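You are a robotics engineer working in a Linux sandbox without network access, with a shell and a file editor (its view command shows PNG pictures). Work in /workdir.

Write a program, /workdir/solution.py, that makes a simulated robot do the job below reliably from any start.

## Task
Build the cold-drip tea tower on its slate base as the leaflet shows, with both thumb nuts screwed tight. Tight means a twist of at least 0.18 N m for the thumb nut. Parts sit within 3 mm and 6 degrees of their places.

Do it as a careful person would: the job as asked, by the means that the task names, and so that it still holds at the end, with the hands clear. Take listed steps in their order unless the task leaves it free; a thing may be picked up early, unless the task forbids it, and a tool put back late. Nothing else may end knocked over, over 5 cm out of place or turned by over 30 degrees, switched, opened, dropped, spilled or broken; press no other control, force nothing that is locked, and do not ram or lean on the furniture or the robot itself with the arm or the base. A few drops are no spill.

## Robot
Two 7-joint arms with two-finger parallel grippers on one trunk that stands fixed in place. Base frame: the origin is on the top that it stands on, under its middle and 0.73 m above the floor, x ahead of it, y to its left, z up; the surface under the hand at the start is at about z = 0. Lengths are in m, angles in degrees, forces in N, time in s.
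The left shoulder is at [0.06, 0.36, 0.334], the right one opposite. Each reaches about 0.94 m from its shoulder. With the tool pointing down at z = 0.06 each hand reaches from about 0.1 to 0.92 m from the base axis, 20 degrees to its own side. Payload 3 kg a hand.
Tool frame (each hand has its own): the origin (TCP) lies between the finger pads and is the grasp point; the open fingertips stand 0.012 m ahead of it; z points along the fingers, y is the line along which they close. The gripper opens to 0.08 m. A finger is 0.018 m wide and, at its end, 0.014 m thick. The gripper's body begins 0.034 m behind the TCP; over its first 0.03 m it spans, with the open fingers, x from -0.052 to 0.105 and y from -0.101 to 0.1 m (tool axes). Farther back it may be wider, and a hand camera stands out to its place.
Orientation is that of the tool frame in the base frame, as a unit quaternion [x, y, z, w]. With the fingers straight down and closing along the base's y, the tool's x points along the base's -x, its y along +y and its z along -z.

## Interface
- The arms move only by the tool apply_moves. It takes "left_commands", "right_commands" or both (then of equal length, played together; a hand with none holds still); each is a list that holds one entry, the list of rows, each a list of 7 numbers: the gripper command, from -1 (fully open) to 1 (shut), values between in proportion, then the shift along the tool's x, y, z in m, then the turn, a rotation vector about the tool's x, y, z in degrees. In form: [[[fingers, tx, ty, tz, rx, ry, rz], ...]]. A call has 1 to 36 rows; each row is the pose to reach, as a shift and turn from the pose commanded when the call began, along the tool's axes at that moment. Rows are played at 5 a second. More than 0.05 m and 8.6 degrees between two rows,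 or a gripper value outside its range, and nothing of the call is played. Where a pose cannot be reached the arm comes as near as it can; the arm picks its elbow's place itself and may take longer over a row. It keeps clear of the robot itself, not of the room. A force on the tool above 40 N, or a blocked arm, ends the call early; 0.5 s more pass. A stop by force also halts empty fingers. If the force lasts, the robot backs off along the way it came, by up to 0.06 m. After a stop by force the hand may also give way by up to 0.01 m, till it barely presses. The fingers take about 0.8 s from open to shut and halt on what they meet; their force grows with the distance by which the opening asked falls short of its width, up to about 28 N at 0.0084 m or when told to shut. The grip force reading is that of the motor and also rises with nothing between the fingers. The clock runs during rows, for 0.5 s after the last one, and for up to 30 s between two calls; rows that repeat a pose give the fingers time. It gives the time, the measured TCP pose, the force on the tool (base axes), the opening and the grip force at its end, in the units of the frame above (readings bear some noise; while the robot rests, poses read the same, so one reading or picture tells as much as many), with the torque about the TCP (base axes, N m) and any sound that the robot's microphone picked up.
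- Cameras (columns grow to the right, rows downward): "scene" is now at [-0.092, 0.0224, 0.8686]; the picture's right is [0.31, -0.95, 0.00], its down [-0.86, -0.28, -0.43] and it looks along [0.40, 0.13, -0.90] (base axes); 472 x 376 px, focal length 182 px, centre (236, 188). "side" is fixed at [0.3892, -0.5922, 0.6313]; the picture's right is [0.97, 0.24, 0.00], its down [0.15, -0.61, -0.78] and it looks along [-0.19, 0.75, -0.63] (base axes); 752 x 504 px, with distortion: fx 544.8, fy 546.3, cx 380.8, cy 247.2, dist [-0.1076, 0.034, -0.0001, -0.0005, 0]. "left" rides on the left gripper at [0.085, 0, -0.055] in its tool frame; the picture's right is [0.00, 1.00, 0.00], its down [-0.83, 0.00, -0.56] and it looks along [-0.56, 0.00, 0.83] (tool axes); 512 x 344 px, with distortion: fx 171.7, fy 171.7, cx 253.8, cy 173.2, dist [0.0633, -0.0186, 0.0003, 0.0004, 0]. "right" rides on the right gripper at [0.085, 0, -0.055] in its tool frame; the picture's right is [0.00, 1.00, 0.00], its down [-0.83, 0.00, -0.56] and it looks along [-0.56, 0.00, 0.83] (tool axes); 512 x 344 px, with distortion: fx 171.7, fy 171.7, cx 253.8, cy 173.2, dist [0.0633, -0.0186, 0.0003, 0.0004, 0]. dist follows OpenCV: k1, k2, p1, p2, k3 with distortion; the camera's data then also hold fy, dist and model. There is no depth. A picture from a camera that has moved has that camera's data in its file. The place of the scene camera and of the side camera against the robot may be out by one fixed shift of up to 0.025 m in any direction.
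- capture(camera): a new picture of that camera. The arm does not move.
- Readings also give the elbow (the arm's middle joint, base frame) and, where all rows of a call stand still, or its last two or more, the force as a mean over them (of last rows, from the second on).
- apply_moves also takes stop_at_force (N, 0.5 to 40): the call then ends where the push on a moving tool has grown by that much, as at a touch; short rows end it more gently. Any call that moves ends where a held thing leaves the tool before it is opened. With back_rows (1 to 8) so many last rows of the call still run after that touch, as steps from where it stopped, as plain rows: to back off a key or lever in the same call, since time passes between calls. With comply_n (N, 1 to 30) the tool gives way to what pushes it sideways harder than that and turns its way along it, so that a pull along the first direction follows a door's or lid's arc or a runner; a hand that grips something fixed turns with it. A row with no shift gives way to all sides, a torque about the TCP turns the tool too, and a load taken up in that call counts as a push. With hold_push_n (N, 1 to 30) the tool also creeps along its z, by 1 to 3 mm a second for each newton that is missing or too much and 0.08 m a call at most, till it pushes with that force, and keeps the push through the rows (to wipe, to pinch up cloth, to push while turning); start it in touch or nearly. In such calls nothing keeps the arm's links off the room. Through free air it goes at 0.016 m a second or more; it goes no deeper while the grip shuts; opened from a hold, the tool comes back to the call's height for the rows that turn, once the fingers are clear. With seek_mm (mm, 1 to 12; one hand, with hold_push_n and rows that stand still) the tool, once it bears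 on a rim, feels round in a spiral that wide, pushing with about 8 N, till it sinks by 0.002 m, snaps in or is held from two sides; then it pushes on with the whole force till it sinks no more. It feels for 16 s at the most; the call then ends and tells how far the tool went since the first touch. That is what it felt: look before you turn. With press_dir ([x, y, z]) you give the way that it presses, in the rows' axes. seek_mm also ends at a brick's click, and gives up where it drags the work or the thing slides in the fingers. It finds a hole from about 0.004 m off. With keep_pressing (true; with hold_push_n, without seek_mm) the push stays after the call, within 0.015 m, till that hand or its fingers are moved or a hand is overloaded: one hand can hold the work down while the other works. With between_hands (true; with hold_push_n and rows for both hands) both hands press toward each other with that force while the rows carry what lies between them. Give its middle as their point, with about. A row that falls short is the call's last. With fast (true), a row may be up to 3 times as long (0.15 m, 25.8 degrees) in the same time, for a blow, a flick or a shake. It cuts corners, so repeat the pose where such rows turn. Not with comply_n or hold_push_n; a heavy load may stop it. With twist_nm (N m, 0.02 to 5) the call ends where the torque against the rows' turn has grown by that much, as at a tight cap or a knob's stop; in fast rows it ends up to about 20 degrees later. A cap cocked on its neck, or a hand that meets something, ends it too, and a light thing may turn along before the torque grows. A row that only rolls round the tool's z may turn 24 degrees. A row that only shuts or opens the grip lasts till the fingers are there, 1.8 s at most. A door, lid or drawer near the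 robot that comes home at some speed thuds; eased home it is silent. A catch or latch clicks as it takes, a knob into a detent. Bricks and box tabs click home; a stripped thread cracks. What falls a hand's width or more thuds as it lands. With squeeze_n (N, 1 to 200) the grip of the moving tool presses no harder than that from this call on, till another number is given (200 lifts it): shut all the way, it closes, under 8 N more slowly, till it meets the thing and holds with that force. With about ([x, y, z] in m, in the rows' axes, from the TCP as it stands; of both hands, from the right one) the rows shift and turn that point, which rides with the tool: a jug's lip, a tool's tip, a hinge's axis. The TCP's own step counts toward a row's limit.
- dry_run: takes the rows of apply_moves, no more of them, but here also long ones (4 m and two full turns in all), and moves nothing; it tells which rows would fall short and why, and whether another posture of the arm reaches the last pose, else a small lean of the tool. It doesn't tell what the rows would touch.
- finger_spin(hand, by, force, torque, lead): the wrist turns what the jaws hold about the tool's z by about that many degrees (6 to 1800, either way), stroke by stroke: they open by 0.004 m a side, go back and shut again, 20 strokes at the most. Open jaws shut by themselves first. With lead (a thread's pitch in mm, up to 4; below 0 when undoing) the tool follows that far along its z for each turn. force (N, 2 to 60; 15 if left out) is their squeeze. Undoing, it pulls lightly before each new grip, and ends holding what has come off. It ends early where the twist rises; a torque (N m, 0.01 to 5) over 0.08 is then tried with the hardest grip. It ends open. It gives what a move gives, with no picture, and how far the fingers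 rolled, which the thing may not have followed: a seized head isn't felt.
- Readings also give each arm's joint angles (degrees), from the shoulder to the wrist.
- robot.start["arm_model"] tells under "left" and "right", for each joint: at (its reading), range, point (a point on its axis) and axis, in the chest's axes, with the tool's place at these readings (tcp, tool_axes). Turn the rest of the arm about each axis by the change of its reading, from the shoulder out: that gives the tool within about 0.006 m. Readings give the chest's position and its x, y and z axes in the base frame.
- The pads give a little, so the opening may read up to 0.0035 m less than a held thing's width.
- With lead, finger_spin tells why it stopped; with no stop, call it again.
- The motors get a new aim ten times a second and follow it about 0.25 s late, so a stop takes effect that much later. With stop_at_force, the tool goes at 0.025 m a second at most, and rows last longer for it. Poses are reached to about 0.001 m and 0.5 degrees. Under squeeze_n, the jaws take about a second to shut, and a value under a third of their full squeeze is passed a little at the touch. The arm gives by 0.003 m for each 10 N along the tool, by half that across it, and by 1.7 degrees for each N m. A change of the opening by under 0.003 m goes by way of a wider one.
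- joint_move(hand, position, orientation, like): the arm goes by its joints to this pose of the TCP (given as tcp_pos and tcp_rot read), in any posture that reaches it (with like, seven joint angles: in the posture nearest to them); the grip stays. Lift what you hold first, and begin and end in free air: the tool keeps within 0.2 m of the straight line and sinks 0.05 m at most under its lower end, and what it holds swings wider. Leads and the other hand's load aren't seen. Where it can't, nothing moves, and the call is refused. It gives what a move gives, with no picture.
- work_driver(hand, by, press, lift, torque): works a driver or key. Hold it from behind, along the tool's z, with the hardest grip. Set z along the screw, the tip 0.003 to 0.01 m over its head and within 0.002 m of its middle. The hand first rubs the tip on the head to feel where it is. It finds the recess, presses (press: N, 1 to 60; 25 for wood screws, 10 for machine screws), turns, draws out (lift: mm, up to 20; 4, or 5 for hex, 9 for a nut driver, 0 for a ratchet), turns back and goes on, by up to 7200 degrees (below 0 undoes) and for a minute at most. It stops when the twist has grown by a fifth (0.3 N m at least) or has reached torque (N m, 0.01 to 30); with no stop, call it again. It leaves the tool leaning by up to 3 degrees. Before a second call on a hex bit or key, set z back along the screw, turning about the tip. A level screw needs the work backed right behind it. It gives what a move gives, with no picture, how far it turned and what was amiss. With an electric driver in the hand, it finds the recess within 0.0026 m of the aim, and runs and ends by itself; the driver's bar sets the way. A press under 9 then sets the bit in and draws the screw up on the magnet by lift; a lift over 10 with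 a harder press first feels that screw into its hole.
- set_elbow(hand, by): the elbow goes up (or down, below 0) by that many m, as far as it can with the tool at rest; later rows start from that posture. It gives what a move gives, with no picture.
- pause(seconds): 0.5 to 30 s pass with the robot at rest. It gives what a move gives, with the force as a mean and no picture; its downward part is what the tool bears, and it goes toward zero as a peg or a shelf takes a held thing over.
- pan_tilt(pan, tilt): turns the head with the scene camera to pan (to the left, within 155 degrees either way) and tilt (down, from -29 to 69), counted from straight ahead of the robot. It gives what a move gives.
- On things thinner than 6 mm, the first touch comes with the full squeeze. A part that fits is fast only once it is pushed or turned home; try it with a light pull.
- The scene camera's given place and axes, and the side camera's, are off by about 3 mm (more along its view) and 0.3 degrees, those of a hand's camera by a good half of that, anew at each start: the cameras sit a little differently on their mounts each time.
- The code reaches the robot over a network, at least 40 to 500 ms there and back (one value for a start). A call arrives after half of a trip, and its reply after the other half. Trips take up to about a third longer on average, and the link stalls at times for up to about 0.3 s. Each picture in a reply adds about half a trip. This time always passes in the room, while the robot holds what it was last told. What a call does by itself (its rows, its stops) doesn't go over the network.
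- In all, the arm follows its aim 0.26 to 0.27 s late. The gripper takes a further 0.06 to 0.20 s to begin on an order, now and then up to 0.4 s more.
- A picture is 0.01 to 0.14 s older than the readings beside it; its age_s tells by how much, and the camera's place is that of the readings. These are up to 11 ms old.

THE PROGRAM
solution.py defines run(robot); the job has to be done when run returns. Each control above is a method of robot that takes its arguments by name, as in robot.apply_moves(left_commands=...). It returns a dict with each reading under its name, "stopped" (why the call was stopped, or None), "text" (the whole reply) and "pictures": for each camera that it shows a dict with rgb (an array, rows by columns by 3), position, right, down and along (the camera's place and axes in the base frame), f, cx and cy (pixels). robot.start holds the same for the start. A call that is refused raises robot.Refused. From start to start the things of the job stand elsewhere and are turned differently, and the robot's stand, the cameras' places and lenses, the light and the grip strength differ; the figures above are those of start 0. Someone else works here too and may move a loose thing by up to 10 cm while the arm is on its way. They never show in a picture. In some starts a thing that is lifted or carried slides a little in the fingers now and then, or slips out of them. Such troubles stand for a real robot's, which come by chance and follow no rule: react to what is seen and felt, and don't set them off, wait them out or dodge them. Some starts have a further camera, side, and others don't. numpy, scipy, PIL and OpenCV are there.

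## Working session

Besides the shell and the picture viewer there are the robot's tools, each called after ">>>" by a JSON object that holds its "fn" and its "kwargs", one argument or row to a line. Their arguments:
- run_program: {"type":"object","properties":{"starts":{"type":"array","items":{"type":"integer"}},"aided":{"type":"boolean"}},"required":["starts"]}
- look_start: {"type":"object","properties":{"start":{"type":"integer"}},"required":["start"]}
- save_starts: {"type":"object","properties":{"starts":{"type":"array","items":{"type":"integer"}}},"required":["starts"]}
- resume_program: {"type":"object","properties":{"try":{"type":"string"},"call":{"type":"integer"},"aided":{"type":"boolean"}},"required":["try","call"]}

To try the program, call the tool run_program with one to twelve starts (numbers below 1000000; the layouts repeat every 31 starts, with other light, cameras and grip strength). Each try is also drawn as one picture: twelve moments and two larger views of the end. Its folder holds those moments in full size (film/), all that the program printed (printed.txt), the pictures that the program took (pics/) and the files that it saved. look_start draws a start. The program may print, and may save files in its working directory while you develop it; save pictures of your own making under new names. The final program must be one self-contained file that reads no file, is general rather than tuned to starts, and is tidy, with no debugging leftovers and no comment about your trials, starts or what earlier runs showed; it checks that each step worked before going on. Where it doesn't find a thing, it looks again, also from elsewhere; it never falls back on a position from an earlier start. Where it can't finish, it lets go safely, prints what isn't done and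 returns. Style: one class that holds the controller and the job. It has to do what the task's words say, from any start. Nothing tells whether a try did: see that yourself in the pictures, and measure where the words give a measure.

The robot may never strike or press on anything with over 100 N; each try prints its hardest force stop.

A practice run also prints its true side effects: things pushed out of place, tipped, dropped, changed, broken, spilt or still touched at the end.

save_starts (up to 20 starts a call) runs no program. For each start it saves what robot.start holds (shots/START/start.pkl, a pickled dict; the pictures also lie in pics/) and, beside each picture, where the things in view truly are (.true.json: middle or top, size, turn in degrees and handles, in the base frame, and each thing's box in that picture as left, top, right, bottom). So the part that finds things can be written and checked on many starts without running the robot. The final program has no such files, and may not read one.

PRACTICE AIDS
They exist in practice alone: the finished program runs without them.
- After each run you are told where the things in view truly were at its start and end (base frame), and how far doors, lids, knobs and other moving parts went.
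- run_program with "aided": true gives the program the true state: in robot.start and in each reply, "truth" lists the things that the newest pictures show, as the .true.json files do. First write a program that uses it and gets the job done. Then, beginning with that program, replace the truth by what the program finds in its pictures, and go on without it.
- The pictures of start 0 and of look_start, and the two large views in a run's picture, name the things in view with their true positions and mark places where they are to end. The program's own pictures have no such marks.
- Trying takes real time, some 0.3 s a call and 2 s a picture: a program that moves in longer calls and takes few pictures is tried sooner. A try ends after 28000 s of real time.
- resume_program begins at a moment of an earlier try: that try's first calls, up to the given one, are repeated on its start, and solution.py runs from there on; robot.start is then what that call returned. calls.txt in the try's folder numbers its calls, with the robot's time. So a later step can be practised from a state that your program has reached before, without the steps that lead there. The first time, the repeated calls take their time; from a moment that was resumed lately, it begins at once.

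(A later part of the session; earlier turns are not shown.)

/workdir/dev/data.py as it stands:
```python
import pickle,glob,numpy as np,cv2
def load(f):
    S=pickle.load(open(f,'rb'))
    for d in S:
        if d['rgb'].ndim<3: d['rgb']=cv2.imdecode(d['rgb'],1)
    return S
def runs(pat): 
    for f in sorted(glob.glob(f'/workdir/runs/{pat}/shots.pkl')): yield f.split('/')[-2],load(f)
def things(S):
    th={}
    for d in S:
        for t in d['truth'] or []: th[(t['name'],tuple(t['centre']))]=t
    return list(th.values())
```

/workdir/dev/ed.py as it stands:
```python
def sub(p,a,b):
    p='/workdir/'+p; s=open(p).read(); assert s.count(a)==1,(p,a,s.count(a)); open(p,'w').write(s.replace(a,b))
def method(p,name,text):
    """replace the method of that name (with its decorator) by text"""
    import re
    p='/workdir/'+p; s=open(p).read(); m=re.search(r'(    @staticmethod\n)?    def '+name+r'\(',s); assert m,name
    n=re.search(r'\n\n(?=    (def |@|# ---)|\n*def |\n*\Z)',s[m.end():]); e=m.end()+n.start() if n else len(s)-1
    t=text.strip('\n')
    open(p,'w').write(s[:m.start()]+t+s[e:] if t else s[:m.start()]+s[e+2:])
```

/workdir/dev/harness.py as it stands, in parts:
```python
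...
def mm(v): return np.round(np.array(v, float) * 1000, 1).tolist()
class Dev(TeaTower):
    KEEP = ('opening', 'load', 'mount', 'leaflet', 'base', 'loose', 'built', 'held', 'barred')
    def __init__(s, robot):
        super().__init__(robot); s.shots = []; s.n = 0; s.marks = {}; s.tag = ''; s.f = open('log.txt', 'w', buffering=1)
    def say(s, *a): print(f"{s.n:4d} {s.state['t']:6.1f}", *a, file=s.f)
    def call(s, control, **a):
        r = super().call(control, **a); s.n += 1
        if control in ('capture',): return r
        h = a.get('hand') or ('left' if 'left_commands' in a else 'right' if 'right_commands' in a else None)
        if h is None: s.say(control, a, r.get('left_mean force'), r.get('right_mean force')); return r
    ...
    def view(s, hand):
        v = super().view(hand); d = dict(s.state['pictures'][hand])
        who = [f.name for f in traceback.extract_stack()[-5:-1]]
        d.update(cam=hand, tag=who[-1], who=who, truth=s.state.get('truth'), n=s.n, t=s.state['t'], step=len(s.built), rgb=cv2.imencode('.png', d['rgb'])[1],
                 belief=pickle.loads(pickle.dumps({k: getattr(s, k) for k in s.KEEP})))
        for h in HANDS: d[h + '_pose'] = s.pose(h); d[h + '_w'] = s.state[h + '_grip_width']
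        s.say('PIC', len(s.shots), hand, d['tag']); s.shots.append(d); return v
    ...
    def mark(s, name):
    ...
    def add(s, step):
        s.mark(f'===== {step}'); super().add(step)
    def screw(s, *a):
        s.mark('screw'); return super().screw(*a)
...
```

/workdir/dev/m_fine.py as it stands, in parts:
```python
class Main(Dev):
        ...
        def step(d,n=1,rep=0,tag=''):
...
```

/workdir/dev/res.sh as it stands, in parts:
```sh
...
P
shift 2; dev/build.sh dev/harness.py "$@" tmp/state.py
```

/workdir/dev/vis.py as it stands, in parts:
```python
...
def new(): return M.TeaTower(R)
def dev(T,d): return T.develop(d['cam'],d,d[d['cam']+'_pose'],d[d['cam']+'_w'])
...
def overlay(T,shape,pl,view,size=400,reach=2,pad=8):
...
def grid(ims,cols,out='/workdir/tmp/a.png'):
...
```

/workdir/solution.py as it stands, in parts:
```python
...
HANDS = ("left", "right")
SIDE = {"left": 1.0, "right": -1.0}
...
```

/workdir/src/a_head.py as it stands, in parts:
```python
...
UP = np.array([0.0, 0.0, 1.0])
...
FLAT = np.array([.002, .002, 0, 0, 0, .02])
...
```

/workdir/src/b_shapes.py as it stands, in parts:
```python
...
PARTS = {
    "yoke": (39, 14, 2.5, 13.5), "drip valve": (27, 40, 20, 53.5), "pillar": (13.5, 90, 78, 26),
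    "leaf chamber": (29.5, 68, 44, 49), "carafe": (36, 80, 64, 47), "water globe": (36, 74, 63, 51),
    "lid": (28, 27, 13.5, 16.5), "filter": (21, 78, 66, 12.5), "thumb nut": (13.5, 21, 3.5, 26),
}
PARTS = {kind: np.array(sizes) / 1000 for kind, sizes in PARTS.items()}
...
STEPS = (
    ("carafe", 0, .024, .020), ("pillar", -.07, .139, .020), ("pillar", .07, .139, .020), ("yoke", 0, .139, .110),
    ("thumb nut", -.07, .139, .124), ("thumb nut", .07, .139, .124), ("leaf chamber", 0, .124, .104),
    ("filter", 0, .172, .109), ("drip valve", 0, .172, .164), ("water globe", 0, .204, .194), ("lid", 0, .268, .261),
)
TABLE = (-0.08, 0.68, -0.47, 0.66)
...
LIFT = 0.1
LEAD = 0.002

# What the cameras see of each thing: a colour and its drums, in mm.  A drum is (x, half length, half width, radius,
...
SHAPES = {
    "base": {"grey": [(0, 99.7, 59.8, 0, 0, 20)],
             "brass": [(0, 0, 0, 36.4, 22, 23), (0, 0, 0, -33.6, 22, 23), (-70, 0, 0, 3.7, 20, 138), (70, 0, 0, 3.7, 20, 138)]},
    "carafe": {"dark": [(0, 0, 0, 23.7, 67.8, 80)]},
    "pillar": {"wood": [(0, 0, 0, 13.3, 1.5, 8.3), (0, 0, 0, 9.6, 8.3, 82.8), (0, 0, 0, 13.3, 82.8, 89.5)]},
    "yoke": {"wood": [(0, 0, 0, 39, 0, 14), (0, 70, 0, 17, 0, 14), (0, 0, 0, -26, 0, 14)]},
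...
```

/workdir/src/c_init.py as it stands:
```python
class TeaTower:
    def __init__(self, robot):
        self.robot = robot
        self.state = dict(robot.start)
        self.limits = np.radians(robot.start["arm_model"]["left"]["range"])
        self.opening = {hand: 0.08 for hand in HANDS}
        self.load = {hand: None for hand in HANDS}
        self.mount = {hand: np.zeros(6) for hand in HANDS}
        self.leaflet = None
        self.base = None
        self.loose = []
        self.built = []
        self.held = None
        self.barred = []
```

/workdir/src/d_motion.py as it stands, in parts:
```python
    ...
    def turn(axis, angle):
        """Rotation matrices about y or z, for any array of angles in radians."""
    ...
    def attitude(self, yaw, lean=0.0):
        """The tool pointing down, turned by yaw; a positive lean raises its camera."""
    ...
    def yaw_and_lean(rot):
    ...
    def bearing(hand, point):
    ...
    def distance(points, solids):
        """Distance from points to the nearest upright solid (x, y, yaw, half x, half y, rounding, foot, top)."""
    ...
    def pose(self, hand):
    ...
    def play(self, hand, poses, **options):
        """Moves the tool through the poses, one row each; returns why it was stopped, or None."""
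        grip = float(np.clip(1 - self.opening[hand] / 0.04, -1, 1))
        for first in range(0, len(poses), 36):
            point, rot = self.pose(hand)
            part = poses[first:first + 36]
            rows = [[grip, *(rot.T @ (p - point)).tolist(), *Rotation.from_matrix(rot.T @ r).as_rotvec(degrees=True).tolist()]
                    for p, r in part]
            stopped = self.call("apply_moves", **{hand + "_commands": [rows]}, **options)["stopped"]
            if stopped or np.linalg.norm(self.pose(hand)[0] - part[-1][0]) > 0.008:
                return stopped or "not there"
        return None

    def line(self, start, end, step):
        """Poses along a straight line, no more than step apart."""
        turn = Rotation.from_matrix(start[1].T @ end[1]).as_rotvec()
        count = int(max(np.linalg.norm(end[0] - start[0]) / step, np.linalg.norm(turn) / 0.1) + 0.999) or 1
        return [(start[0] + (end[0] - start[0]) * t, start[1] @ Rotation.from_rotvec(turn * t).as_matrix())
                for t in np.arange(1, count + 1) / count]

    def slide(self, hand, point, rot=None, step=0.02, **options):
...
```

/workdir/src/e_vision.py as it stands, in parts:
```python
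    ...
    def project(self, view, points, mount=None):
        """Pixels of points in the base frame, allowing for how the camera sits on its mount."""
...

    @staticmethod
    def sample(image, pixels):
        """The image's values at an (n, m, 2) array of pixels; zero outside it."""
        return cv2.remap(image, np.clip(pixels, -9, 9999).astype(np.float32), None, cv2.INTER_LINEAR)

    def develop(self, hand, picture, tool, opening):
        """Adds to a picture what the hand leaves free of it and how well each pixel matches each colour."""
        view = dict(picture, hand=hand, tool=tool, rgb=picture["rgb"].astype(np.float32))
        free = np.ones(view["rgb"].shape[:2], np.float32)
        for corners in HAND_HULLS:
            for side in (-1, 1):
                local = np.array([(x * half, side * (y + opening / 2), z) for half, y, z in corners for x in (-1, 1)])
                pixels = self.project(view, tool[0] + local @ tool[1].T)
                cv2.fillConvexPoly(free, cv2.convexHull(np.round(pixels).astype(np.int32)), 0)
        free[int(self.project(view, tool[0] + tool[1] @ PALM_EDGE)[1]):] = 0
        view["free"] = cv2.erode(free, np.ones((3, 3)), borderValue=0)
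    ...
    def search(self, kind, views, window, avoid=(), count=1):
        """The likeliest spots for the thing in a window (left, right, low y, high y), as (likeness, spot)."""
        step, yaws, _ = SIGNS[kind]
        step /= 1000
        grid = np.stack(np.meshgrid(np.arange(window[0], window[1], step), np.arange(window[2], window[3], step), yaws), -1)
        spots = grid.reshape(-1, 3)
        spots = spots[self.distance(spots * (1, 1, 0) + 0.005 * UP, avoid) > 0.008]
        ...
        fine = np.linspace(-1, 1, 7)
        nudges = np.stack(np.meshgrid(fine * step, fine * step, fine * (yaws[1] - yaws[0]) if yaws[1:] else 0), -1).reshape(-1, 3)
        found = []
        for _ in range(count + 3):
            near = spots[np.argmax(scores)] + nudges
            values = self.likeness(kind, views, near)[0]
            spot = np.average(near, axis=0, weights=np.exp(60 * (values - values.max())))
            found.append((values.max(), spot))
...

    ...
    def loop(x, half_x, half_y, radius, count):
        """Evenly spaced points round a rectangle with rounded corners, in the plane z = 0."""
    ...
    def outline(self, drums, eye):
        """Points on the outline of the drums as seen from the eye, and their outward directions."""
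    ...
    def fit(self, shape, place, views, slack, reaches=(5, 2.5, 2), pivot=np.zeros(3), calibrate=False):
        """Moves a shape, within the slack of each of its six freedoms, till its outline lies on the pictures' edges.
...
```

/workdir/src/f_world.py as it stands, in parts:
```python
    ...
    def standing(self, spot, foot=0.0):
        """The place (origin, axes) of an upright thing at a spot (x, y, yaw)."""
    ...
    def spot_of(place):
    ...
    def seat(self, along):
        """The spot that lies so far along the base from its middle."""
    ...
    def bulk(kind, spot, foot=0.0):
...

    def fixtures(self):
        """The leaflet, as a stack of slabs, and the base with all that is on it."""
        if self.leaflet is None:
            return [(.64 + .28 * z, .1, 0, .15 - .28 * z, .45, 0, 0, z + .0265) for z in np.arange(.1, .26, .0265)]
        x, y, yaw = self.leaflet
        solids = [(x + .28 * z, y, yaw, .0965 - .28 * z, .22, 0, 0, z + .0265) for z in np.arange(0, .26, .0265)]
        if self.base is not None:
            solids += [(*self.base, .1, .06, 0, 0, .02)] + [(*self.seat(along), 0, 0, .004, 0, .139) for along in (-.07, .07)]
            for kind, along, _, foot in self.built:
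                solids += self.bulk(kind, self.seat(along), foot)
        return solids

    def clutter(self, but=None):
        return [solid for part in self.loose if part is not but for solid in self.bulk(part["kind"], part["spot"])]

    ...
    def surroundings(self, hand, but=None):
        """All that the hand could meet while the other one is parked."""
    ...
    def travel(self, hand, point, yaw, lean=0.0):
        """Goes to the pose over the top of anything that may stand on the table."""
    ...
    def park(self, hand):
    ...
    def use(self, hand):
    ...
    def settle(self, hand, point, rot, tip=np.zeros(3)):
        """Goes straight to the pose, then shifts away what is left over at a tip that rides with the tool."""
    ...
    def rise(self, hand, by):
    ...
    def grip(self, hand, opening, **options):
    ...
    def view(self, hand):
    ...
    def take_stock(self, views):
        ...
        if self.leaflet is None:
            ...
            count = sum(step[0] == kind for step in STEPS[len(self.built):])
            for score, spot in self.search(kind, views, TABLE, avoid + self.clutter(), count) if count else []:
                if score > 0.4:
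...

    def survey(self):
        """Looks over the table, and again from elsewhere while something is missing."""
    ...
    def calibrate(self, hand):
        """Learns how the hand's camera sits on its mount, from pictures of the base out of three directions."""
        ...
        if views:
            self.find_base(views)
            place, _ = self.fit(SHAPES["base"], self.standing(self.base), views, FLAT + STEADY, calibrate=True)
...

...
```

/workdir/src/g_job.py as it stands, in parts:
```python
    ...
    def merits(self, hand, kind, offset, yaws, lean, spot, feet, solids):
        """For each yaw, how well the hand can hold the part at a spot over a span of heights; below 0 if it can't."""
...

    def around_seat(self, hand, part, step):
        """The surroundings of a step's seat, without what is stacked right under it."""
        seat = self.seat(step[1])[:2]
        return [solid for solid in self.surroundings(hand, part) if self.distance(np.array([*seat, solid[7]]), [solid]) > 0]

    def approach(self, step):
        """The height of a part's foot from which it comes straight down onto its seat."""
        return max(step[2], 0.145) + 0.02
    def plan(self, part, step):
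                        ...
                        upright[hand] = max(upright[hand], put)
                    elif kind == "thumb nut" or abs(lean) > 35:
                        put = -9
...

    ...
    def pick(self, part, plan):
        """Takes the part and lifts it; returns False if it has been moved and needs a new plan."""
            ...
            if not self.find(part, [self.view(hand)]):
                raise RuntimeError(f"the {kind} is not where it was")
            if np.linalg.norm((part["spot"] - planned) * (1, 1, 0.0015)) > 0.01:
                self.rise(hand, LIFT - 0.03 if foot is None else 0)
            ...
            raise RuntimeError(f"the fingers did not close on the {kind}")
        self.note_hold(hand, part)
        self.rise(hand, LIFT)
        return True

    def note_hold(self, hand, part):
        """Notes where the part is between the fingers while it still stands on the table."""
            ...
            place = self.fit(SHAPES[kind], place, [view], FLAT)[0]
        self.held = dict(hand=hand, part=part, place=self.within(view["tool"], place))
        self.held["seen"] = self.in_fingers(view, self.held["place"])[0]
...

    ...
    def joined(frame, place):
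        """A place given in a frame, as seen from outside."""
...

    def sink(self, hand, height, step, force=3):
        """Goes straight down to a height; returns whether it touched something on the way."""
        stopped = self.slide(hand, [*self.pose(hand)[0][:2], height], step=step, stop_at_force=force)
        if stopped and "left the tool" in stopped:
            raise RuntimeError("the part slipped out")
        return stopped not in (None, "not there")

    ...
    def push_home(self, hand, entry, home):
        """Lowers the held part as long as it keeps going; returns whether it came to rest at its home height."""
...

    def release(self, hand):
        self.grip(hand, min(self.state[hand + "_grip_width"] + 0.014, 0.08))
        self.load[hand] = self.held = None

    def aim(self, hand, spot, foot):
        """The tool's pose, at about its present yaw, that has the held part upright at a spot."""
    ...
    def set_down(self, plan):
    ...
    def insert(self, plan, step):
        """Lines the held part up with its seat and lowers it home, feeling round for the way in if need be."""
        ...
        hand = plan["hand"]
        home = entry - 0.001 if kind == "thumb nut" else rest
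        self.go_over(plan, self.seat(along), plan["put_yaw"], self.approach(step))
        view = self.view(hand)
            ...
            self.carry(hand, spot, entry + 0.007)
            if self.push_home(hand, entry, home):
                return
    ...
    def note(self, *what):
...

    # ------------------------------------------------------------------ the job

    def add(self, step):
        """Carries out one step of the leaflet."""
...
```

View /workdir/tmp/a.png

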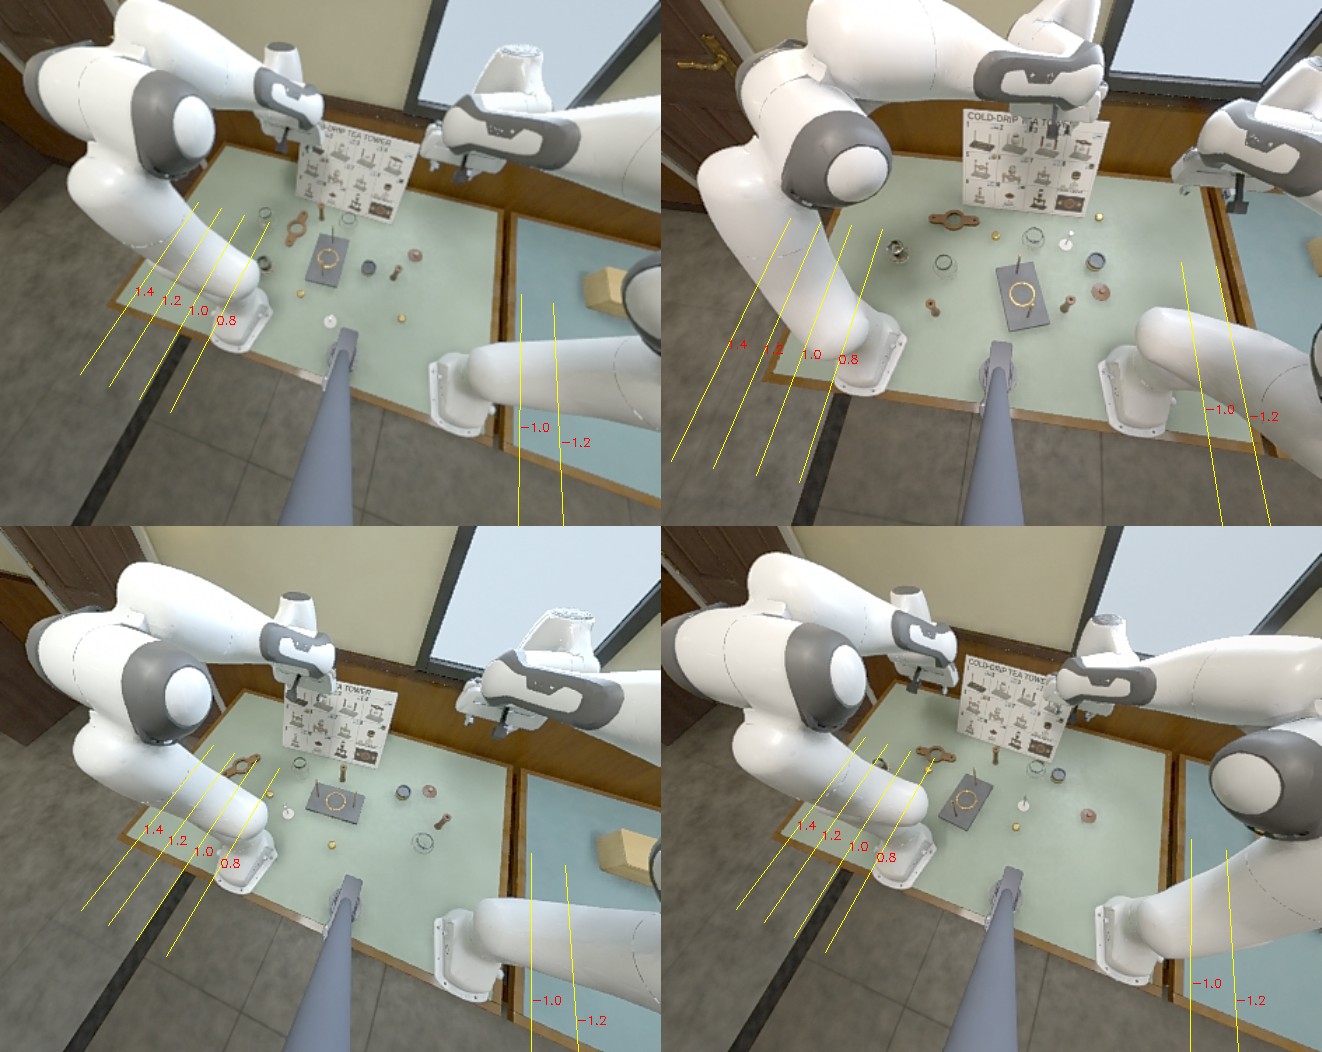

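```bash
cd /workdir; cp -r src tmp/src_0; python3 - <<'E'
import sys; sys.path.insert(0,'dev')
from ed import *
method('src/f_world.py','fixtures','''
    def fixtures(self):
        """The wall, the next table, the leaflet as a stack of slabs, and the base with all that is on it."""
        solids = [(0.3, -1.1, 0, 0.6, 0.5, 0, 0, 0.2), (1.22 if self.leaflet is None else self.leaflet[0] + 0.62, 0, 0, 0.5, 2, 0, 0, 2)]
        if self.leaflet is None:
            return solids + [(.64 + .28 * z, .1, 0, .15 - .28 * z, .45, 0, 0, z + .0265) for z in np.arange(.1, .26, .0265)]
        x, y, yaw = self.leaflet
        solids += [(x + .28 * z, y, yaw, .0965 - .28 * z, .22, 0, 0, z + .0265) for z in np.arange(0, .26, .0265)]
        if self.base is not None:
            solids += [(*self.base, .1, .06, 0, 0, .02)] + [(*self.seat(along), 0, 0, .004, 0, .139) for along in (-.07, .07)]
            for kind, along, _, foot in self.built:
                solids += self.bulk(kind, self.seat(along), foot)
        return solids
''')
method('src/e_vision.py','covered','''
    @staticmethod
    def covered(drums, eye, points, before=False):
        """Whether the rays from the eye through the points meet the drums; with before, ahead of the points."""
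        feet, tops = drums[:, 4], drums[:, 5]
        levels = np.concatenate([feet + 1e-6, tops - 1e-6, np.arange(feet.min() + 1e-4, tops.max(), 0.0025)])
        rays = points - eye
        spots = eye[:2] + rays[:, None, :2] * ((levels - eye[2]) / rays[:, 2:])[..., None]
        inside = np.zeros(spots.shape[:2], bool)
        for x, half_x, half_y, radius, foot, top in drums[np.argsort(drums[:, 3] < 0, kind="stable")]:
            span = (levels > foot) & (levels < top)
            gap = np.hypot(np.maximum(np.abs(spots[:, span, 0] - x) - half_x, 0), np.maximum(np.abs(spots[:, span, 1]) - half_y, 0))
            inside[:, span] = inside[:, span] | (gap <= radius) if radius >= 0 else inside[:, span] & (gap > -radius)
        return (inside & (levels > points[:, 2:] + 0.001) if before else inside).any(1)
''')
sub('src/e_vision.py','''        found = []
        for colour, drums in shape.items():
            points, across = self.outline(np.array(drums) / 1000, place[1].T @ (view["position"] - place[0]))
''','''        eye = place[1].T @ (view["position"] - place[0])
        found = [np.zeros((0, 8))]
        for colour, drums in shape.items():
            points, across = self.outline(np.array(drums) / 1000, eye)
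            # The slate's lower edges are lost in its shadow.
            shown = (points[:, 2] > 0.019) | (colour != "grey")
            for other in shape:
                if other not in (colour, "dark"):
                    shown &= ~self.covered(np.array(shape[other]) / 1000, eye, points, before=True)
            if not shown.any():
                continue
            points, across = points[shown], across[shown]
''')
method('src/f_world.py','find_base','''
    def tower(self):
        """The shape of the base with all that is on it."""
        shape = {colour: list(drums) for colour, drums in SHAPES["base"].items()}
        for kind, along, _, level in self.built:
            for colour, drums in SHAPES[kind].items():
                shape.setdefault(colour, []).extend(np.add(drums, 1000 * np.array([along, 0, 0, 0, level, level])))
        return shape

    def past_load(self, view):
        """The view without what the held part hides."""
        if not self.held:
            return view
        origin, axes = self.joined(view["tool"], self.held["place"])
        free = view["free"].copy()
        for *_, half_x, half_y, radius, foot, top in self.bulk(self.held["part"]["kind"], np.zeros(3)):
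            corners = np.vstack([self.loop(0, half_x, half_y, radius + 0.001, 40) + z * UP for z in (foot, top)])
            cv2.fillConvexPoly(free, cv2.convexHull(np.round(self.project(view, origin + corners @ axes.T)).astype(np.int32)), 0)
        return dict(view, free=free)

    def find_base(self, views):
        """Brings the base's spot up to date, also if it has been moved."""
        shape, views = self.tower(), [self.past_load(view) for view in views]
        place, met = self.fit(shape, self.standing(self.base), views, FLAT)
        if met < 0.3:
            x, y, yaw = self.base
            spot = self.search("base", views, (x - .13, x + .13, y - .13, y + .13))[0][1]
            spot[2] = yaw + (spot[2] - yaw + 90) % 180 - 90
            other, better = self.fit(shape, self.standing(spot), views, FLAT * 5, (9, 5, 2.5, 2))
            if better > met + 0.1:
                place, met = other, better
        self.note("basemet", met)
        if met < 0.15:
            raise RuntimeError("the base is not where it was")
        self.base = self.spot_of(place)
''')
E
cat > tmp/basefit.py <<'E'
import sys; sys.path.insert(0,'/workdir/dev')
from vis import *
ims=[]; pat=sys.argv[1]; steps=eval(sys.argv[2]); tags=sys.argv[3].split(',') if len(sys.argv)>3 else ['insert']
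for name,S in runs(pat):
    for i,d in enumerate(S):
        if d['tag'] not in tags or d['step'] not in steps: continue
        b=[t for t in d['truth'] or [] if t['name']=='slate base']
        if not b: continue
        b=b[0]; T=new(); T.__dict__.update(d['belief']); v=dev(T,d); old=T.base.copy(); met=[0]
        T.note=lambda *a: met.__setitem__(0,a[1]); t0=time.time()
        try: T.find_base([v])
        except RuntimeError as e: print('ERR',e)
        print(name,i,d['cam'][0],'step',d['step'],'z %.3f'%v['tool'][0][2],'prior',(old[:2]-b['centre'][:2])*1000,'now',(T.base[:2]-b['centre'][:2])*1000,'yaw %.1f'%((T.base[2]-b['yaw']+90)%180-90),'met %.2f'%met[0],'%.1fs'%(time.time()-t0))
        ims.append(overlay(T,T.tower(),T.standing(T.base),T.past_load(v),size=480))
if ims: grid(ims[::max(1,len(ims)//6)][:6],3)
E
OMP_NUM_THREADS=1 python3 tmp/basefit.py '014*' '(3,4,5)'
```

```text
014_start28 39 l step 3 z 0.180 prior [ 0.27 -0.2 ] now [ 0.71 -1.15] yaw 0.2 met 0.65 0.1s
014_start28 40 l step 3 z 0.162 prior [ 1.32 -0.5 ] now [ 0.65 -1.17] yaw 0.2 met 0.60 0.1s
014_start28 41 l step 3 z 0.162 prior [ 1.47 -0.43] now [ 0.75 -1.24] yaw 0.2 met 0.57 0.1s
014_start28 42 l step 3 z 0.162 prior [ 1.47 -0.44] now [ 0.56 -1.15] yaw 0.2 met 0.62 0.1s
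014_start28 43 l step 3 z 0.161 prior [ 1.39 -0.35] now [ 0.8  -1.13] yaw 0.2 met 0.58 0.1s
014_start28 44 l step 3 z 0.162 prior [ 1.63 -0.31] now [ 0.79 -1.2 ] yaw 0.2 met 0.60 0.1s
014_start28 45 l step 3 z 0.161 prior [ 1.56 -0.4 ] now [ 0.76 -1.05] yaw 0.2 met 0.60 0.1s
014_start28 50 r step 4 z 0.181 prior [ 1.63 -0.29] now [-0.18 -0.81] yaw 0.5 met 0.75 0.1s
014_start28 51 r step 4 z 0.162 prior [-0.01 -0.11] now [-0.42 -0.55] yaw 0.5 met 0.69 0.1s
014_start4 33 l step 3 z 0.178 prior [ 1.94 -0.14] now [0.49 0.63] yaw 0.4 met 0.72 0.1s
014_start4 34 l step 3 z 0.161 prior [ 1.87 -1.67] now [0.23 0.84] yaw 0.4 met 0.68 0.1s
014_start4 35 l step 3 z 0.161 prior [ 1.57 -1.57] now [0.23 0.9 ] yaw 0.5 met 0.69 0.1s
014_start4 36 l step 3 z 0.162 prior [ 1.54 -1.43] now [0.33 0.69] yaw 0.4 met 0.69 0.1s
014_start4 37 l step 3 z 0.162 prior [ 1.72 -1.65] now [0.27 0.65] yaw 0.4 met 0.70 0.1s
014_start4 38 l step 3 z 0.162 prior [ 1.58 -1.66] now [0.29 0.49] yaw 0.4 met 0.70 0.1s
014_start4 43 l step 4 z 0.179 prior [ 1.59 -1.76] now [0.41 0.36] yaw 0.4 met 0.59 0.1s
014_start4 44 l step 4 z 0.162 prior [0.4  0.15] now [0.68 0.59] yaw 0.3 met 0.60 0.1s
014_start4 49 r step 5 z 0.180 prior [0.16 1.26] now [0.87 0.91] yaw 0.0 met 0.76 0.1s
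014_start4 50 r step 5 z 0.163 prior [0.69 1.24] now [0.46 0.69] yaw -0.0 met 0.72 0.1s
```

View /workdir/tmp/a.png

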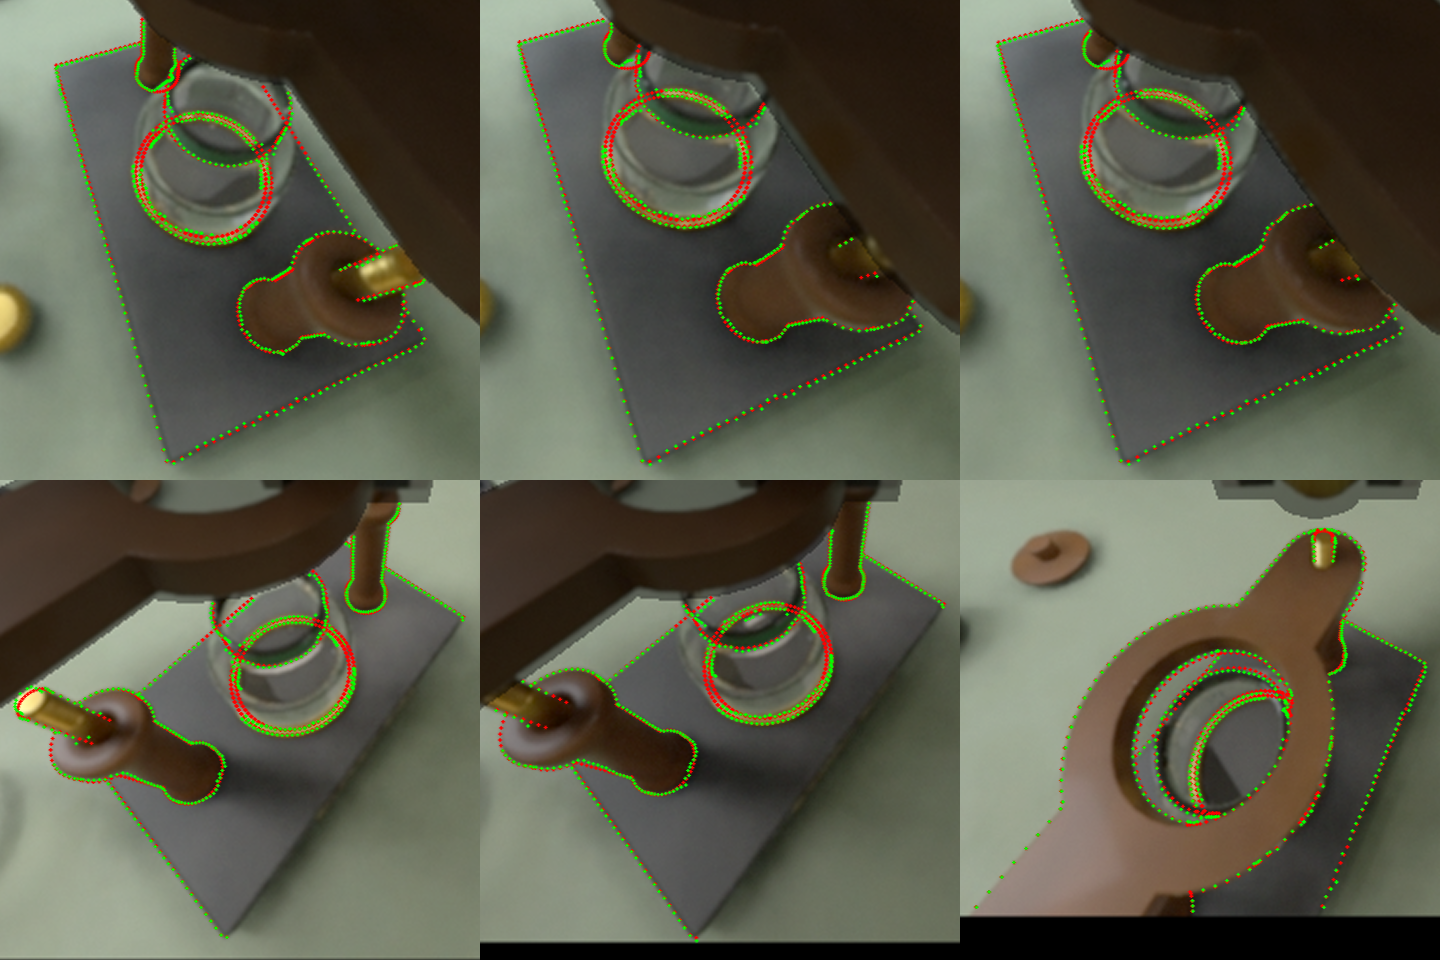

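```bash
cd /workdir; python3 - <<'E'
import sys; sys.path.insert(0,'dev')
from ed import *
sub('src/b_shapes.py','"thumb nut": (13.5, 21, 3.5, 26)','"thumb nut": (13.5, 21, 4.5, 26)')
sub('src/b_shapes.py','("thumb nut", -.07, .139, .124), ("thumb nut", .07, .139, .124)','("thumb nut", -.07, .139, .131), ("thumb nut", .07, .139, .131)')
sub('src/b_shapes.py','LEAD = 0.002\n','''# The nuts: the height of a tight one's foot, the height of the grip on it, and its thread's lead in mm.
NUT_TIGHT, NUT_GRIP, LEAD = 0.124, 0.144, 1.25
''')
sub('src/c_init.py','        self.barred = []\n','        self.barred = []\n        self.decoys = []\n')
sub('src/d_motion.py','''            if stopped or np.linalg''','''            self.check_grip(hand)
            if stopped or np.linalg''')
sub('src/d_motion.py','''    def line(self''','''    def check_grip(self, hand):
        """Notices a part that has left the fingers."""
        if self.held and self.held["hand"] == hand:
            kind = self.held["part"]["kind"]
            if self.state[hand + "_gripper_force"] < 3 or self.state[hand + "_grip_width"] < PARTS[kind][3] - 0.006:
                self.load[hand] = self.held = None
                raise RuntimeError(f"the {kind} slipped out of the fingers")

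    def line(self''')
method('src/g_job.py','around_seat','''
    def around_seat(self, hand, part, step):
        """The surroundings of a step's seat, without what is stacked under it."""
        seat = self.seat(step[1])[:2]
        return [solid for solid in self.surroundings(hand, part)
                if self.distance(np.array([*seat, solid[7]]), [solid]) > 0.04 * (solid[7] < step[3] + 0.001)]
''')
sub('src/g_job.py','''                    elif kind == "thumb nut" or abs(lean) > 35:''','''                    elif abs(lean) > (25 if kind == "thumb nut" else 35):''')
method('src/g_job.py','sink','''
    def sink(self, hand, height, step, force=3):
        """Goes straight down to a height; returns whether it touched something on the way."""
        return self.slide(hand, [*self.pose(hand)[0][:2], height], step=step, stop_at_force=force) not in (None, "not there")
''')
method('src/g_job.py','release','''
    def release(self, hand):
        self.load[hand] = self.held = None
        self.grip(hand, min(self.state[hand + "_grip_width"] + 0.014, 0.08))
''')
sub('src/g_job.py','''        self.note_hold(hand, part)
''','''        self.note_hold(hand, part, plan)
''')
sub('src/g_job.py','def note_hold(self, hand, part):','def note_hold(self, hand, part, plan):')
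sub('src/g_job.py','dict(hand=hand, part=part, place=','dict(hand=hand, part=part, plan=plan, place=')
sub('src/g_job.py','''                raise RuntimeError(f"the {kind} is not where it was")
''','''                self.decoys.append((kind, part["spot"]))
                raise RuntimeError(f"the {kind} is not where it was")
''')
sub('src/g_job.py','''        home = entry - 0.001 if kind == "thumb nut" else rest
''','')
sub('src/g_job.py','self.push_home(hand, entry, home):','self.push_home(hand, entry, rest):')
sub('src/f_world.py','''            for score, spot in self.search(kind, views, TABLE, avoid + self.clutter(), count) if count else []:''',
'''            decoys = [(*spot, 0, 0, 0.01, 0, 0.01) for what, spot in self.decoys if what == kind]
            for score, spot in self.search(kind, views, TABLE, avoid + decoys + self.clutter(), count) if count else []:''')
s=open('src/g_job.py').read(); i=s.index('    # ------------------------------------------------------------------ the job')
open('src/g_job.py','w').write(s[:i].rstrip('\n')+'\n')
open('src/h_main.py','w').write('''
    # ------------------------------------------------------------------ the nuts

    def stroke(self, hand, step):
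        """The yaw from which the hand can turn furthest clockwise on a nut, and how far."""
        seat = self.seat(step[1])
        yaws = self.bearing(hand, seat) - 45 * SIDE[hand] + np.arange(130, -131, -10)
        good = self.merits(hand, step[0], np.zeros(3), yaws, 0, seat, (NUT_GRIP, 0.2), self.around_seat(hand, None, step)) > 0.9
        bounds = np.flatnonzero(np.diff(np.r_[0, good, 0])).reshape(-1, 2)
        first, end = bounds[np.argmax(np.diff(bounds))] if len(bounds) else (0, 1)
        return yaws[first], min(yaws[first] - yaws[end - 1], 170)

    def roll(self, hand, angle, pace, height=None, **options):
        """Turns the tool clockwise about its own axis, or back; returns why it was stopped, or None."""
        point, rot = self.pose(hand)
        climb = 0 if height is None else height - point[2]
        shares = np.linspace(0, 1, int(abs(angle) / pace) + 2)[1:]
        return self.play(hand, [(point + t * climb * UP, rot @ self.turn("z", np.radians(t * angle))) for t in shares], **options)

    def wind_back(self, hand, yaw):
        """Rolls the open fingers back round the nut for the next stroke."""
        self.opening[hand] = 0.04
        self.roll(hand, -((yaw - self.yaw_and_lean(self.pose(hand)[1])[0] + 60) % 360 - 60), 22, NUT_GRIP)

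    def tighten(self, hand, yaw):
        """Twists the nut with the hardest grip; returns whether the wrist felt it resist well over what is asked."""
        for twist in (0.36, 0.27):
            self.wind_back(hand, yaw)
            self.grip(hand, 0, squeeze_n=200)
            stopped = self.roll(hand, 40, 2, twist_nm=twist)
            self.grip(hand, 0.04)
            self.note("tighten", twist, stopped)
            if stopped and "torque grew" in stopped:
                return True
        return False

    def screw(self, step, last):
        """Runs a nut that sits on its rod down stroke by stroke, and tightens it."""
        strokes = {hand: self.stroke(hand, step) for hand in HANDS}
        hand = max(HANDS, key=lambda hand: strokes[hand][1] + 60 * (hand == last))
        yaw, span = strokes[hand]
        if span < 30:
            raise RuntimeError("there is no room to turn the thumb nut")
        self.use(hand)
        self.opening[hand] = 0.046
        self.travel(hand, np.array([*self.seat(step[1])[:2], 0.19]), yaw)
        self.find_base([self.view(hand)])
        self.settle(hand, np.array([*self.seat(step[1])[:2], 0.17]), self.attitude(yaw))
        if self.sink(hand, NUT_GRIP, 0.003):
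            raise RuntimeError("the fingers met something beside the thumb nut")
        self.settle(hand, np.array([*self.seat(step[1])[:2], NUT_GRIP]), self.attitude(yaw))
        turned = 0
        while turned < 4000:
            reply = self.call("finger_spin", hand=hand, by=float(span), lead=LEAD, force=10, torque=0.25)
            turned += reply.get("fingers rolled", 0)
            if "hold nothing" in str(reply["stopped"]):
                self.built.pop()
                raise RuntimeError("the thumb nut is not on its rod")
            if (reply["stopped"] or turned > 2400) and self.tighten(hand, yaw):
                self.built[-1] = (*step[:3], NUT_TIGHT)
                self.note("turned", turned)
                self.rise(hand, 0.06)
                self.note("placed", self.view(hand))
                return
            turned += 30 * bool(reply["stopped"])
            self.wind_back(hand, yaw)
        raise RuntimeError("the thumb nut did not get tight")

    # ------------------------------------------------------------------ the job

    def add(self, step):
        """Takes a part to its seat, or to a handier spot on the table; returns the hand that did it."""
        kind = step[0]
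        parts = [part for part in self.loose if part["kind"] == kind]
        if not parts:
            raise RuntimeError(f"the {kind} was not found")
        part = min(parts, key=lambda part: np.linalg.norm(part["spot"][:2] - self.seat(step[1])[:2]))
        plan = self.plan(part, step)
        hand = plan["hand"]
        self.note("plan", step, part, plan)
        if not self.pick(part, plan):
            return hand
        if plan["relay"] is not None:
            self.set_down(plan)
            return hand
        self.insert(plan, step)
        self.release(hand)
        self.loose = [other for other in self.loose if other is not part]
        self.built.append(step)
        self.rise(hand, max(0.06, 0.17 - self.pose(hand)[0][2]))
        self.note("placed", self.view(hand))
        return hand

    def loose_nut(self):
        return bool(self.built) and self.built[-1][0] == "thumb nut" and self.built[-1][3] > NUT_TIGHT

    def recover(self):
        """Puts back what is held, takes the hands up and looks over the table anew."""
        if self.held:
            plan = self.held["plan"]
            self.rise(plan["hand"], max(0.16 - self.foot(plan["hand"]), 0))
            self.set_down(dict(plan, relay=self.held["part"]["spot"], put_yaw=plan["pick_yaw"]))
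        for hand in HANDS:
            if self.state[hand + "_gripper_force"] > 3 and self.state[hand + "_grip_width"] > 0.003:
                self.release(hand)
            self.rise(hand, max(0.22 - self.pose(hand)[0][2], 0))
        self.survey()

    def build(self):
        hand, setbacks, shaken = None, 0, False
        for hand in HANDS:
            self.rise(hand, max(0.36 - self.pose(hand)[0][2], 0))
        self.survey()
        for hand in reversed(HANDS):
            self.calibrate(hand)
        for _ in range(60):
            try:
                if shaken:
                    self.recover()
                    shaken = False
                if self.loose_nut():
                    self.screw(self.built[-1], hand)
                elif len(self.built) < len(STEPS):
                    hand = self.add(STEPS[len(self.built)])
                else:
                    break
            except RuntimeError as trouble:
                print("setback:", trouble)
                self.note("setback", trouble)
                setbacks, shaken = setbacks + 1, True
                if setbacks > 5:
                    break
        for hand in HANDS:
            self.park(hand)
''')
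sub('dev/harness.py',"'held', 'barred')","'held', 'barred', 'decoys')")
sub('dev/harness.py',"s.mark(f'===== {step}'); super().add(step)","s.mark(f'===== {step}'); return super().add(step)")
sub('dev/harness.py',"    def screw(s, *a):","""    def recover(s):
        s.mark('recover'); super().recover(); s.say('TRUTH', [(t['name'], t['centre'], t['tilt']) for t in s.seen.values() if t['tilt'] > 3])
    def screw(s, *a):""")
sub('dev/harness.py',"s.tag = '';","s.tag = ''; s.seen = {};")
sub('dev/harness.py',"        for h in HANDS: d[h + '_pose']","        for t in d['truth'] or []: s.seen[t['name'], t['tilt'] > 3] = t\n        for h in HANDS: d[h + '_pose']")
E
dev/build.sh dev/harness.py; python3 -c "import ast;ast.parse(open('/workdir/solution.py').read())"
```

```text
(no output)
```

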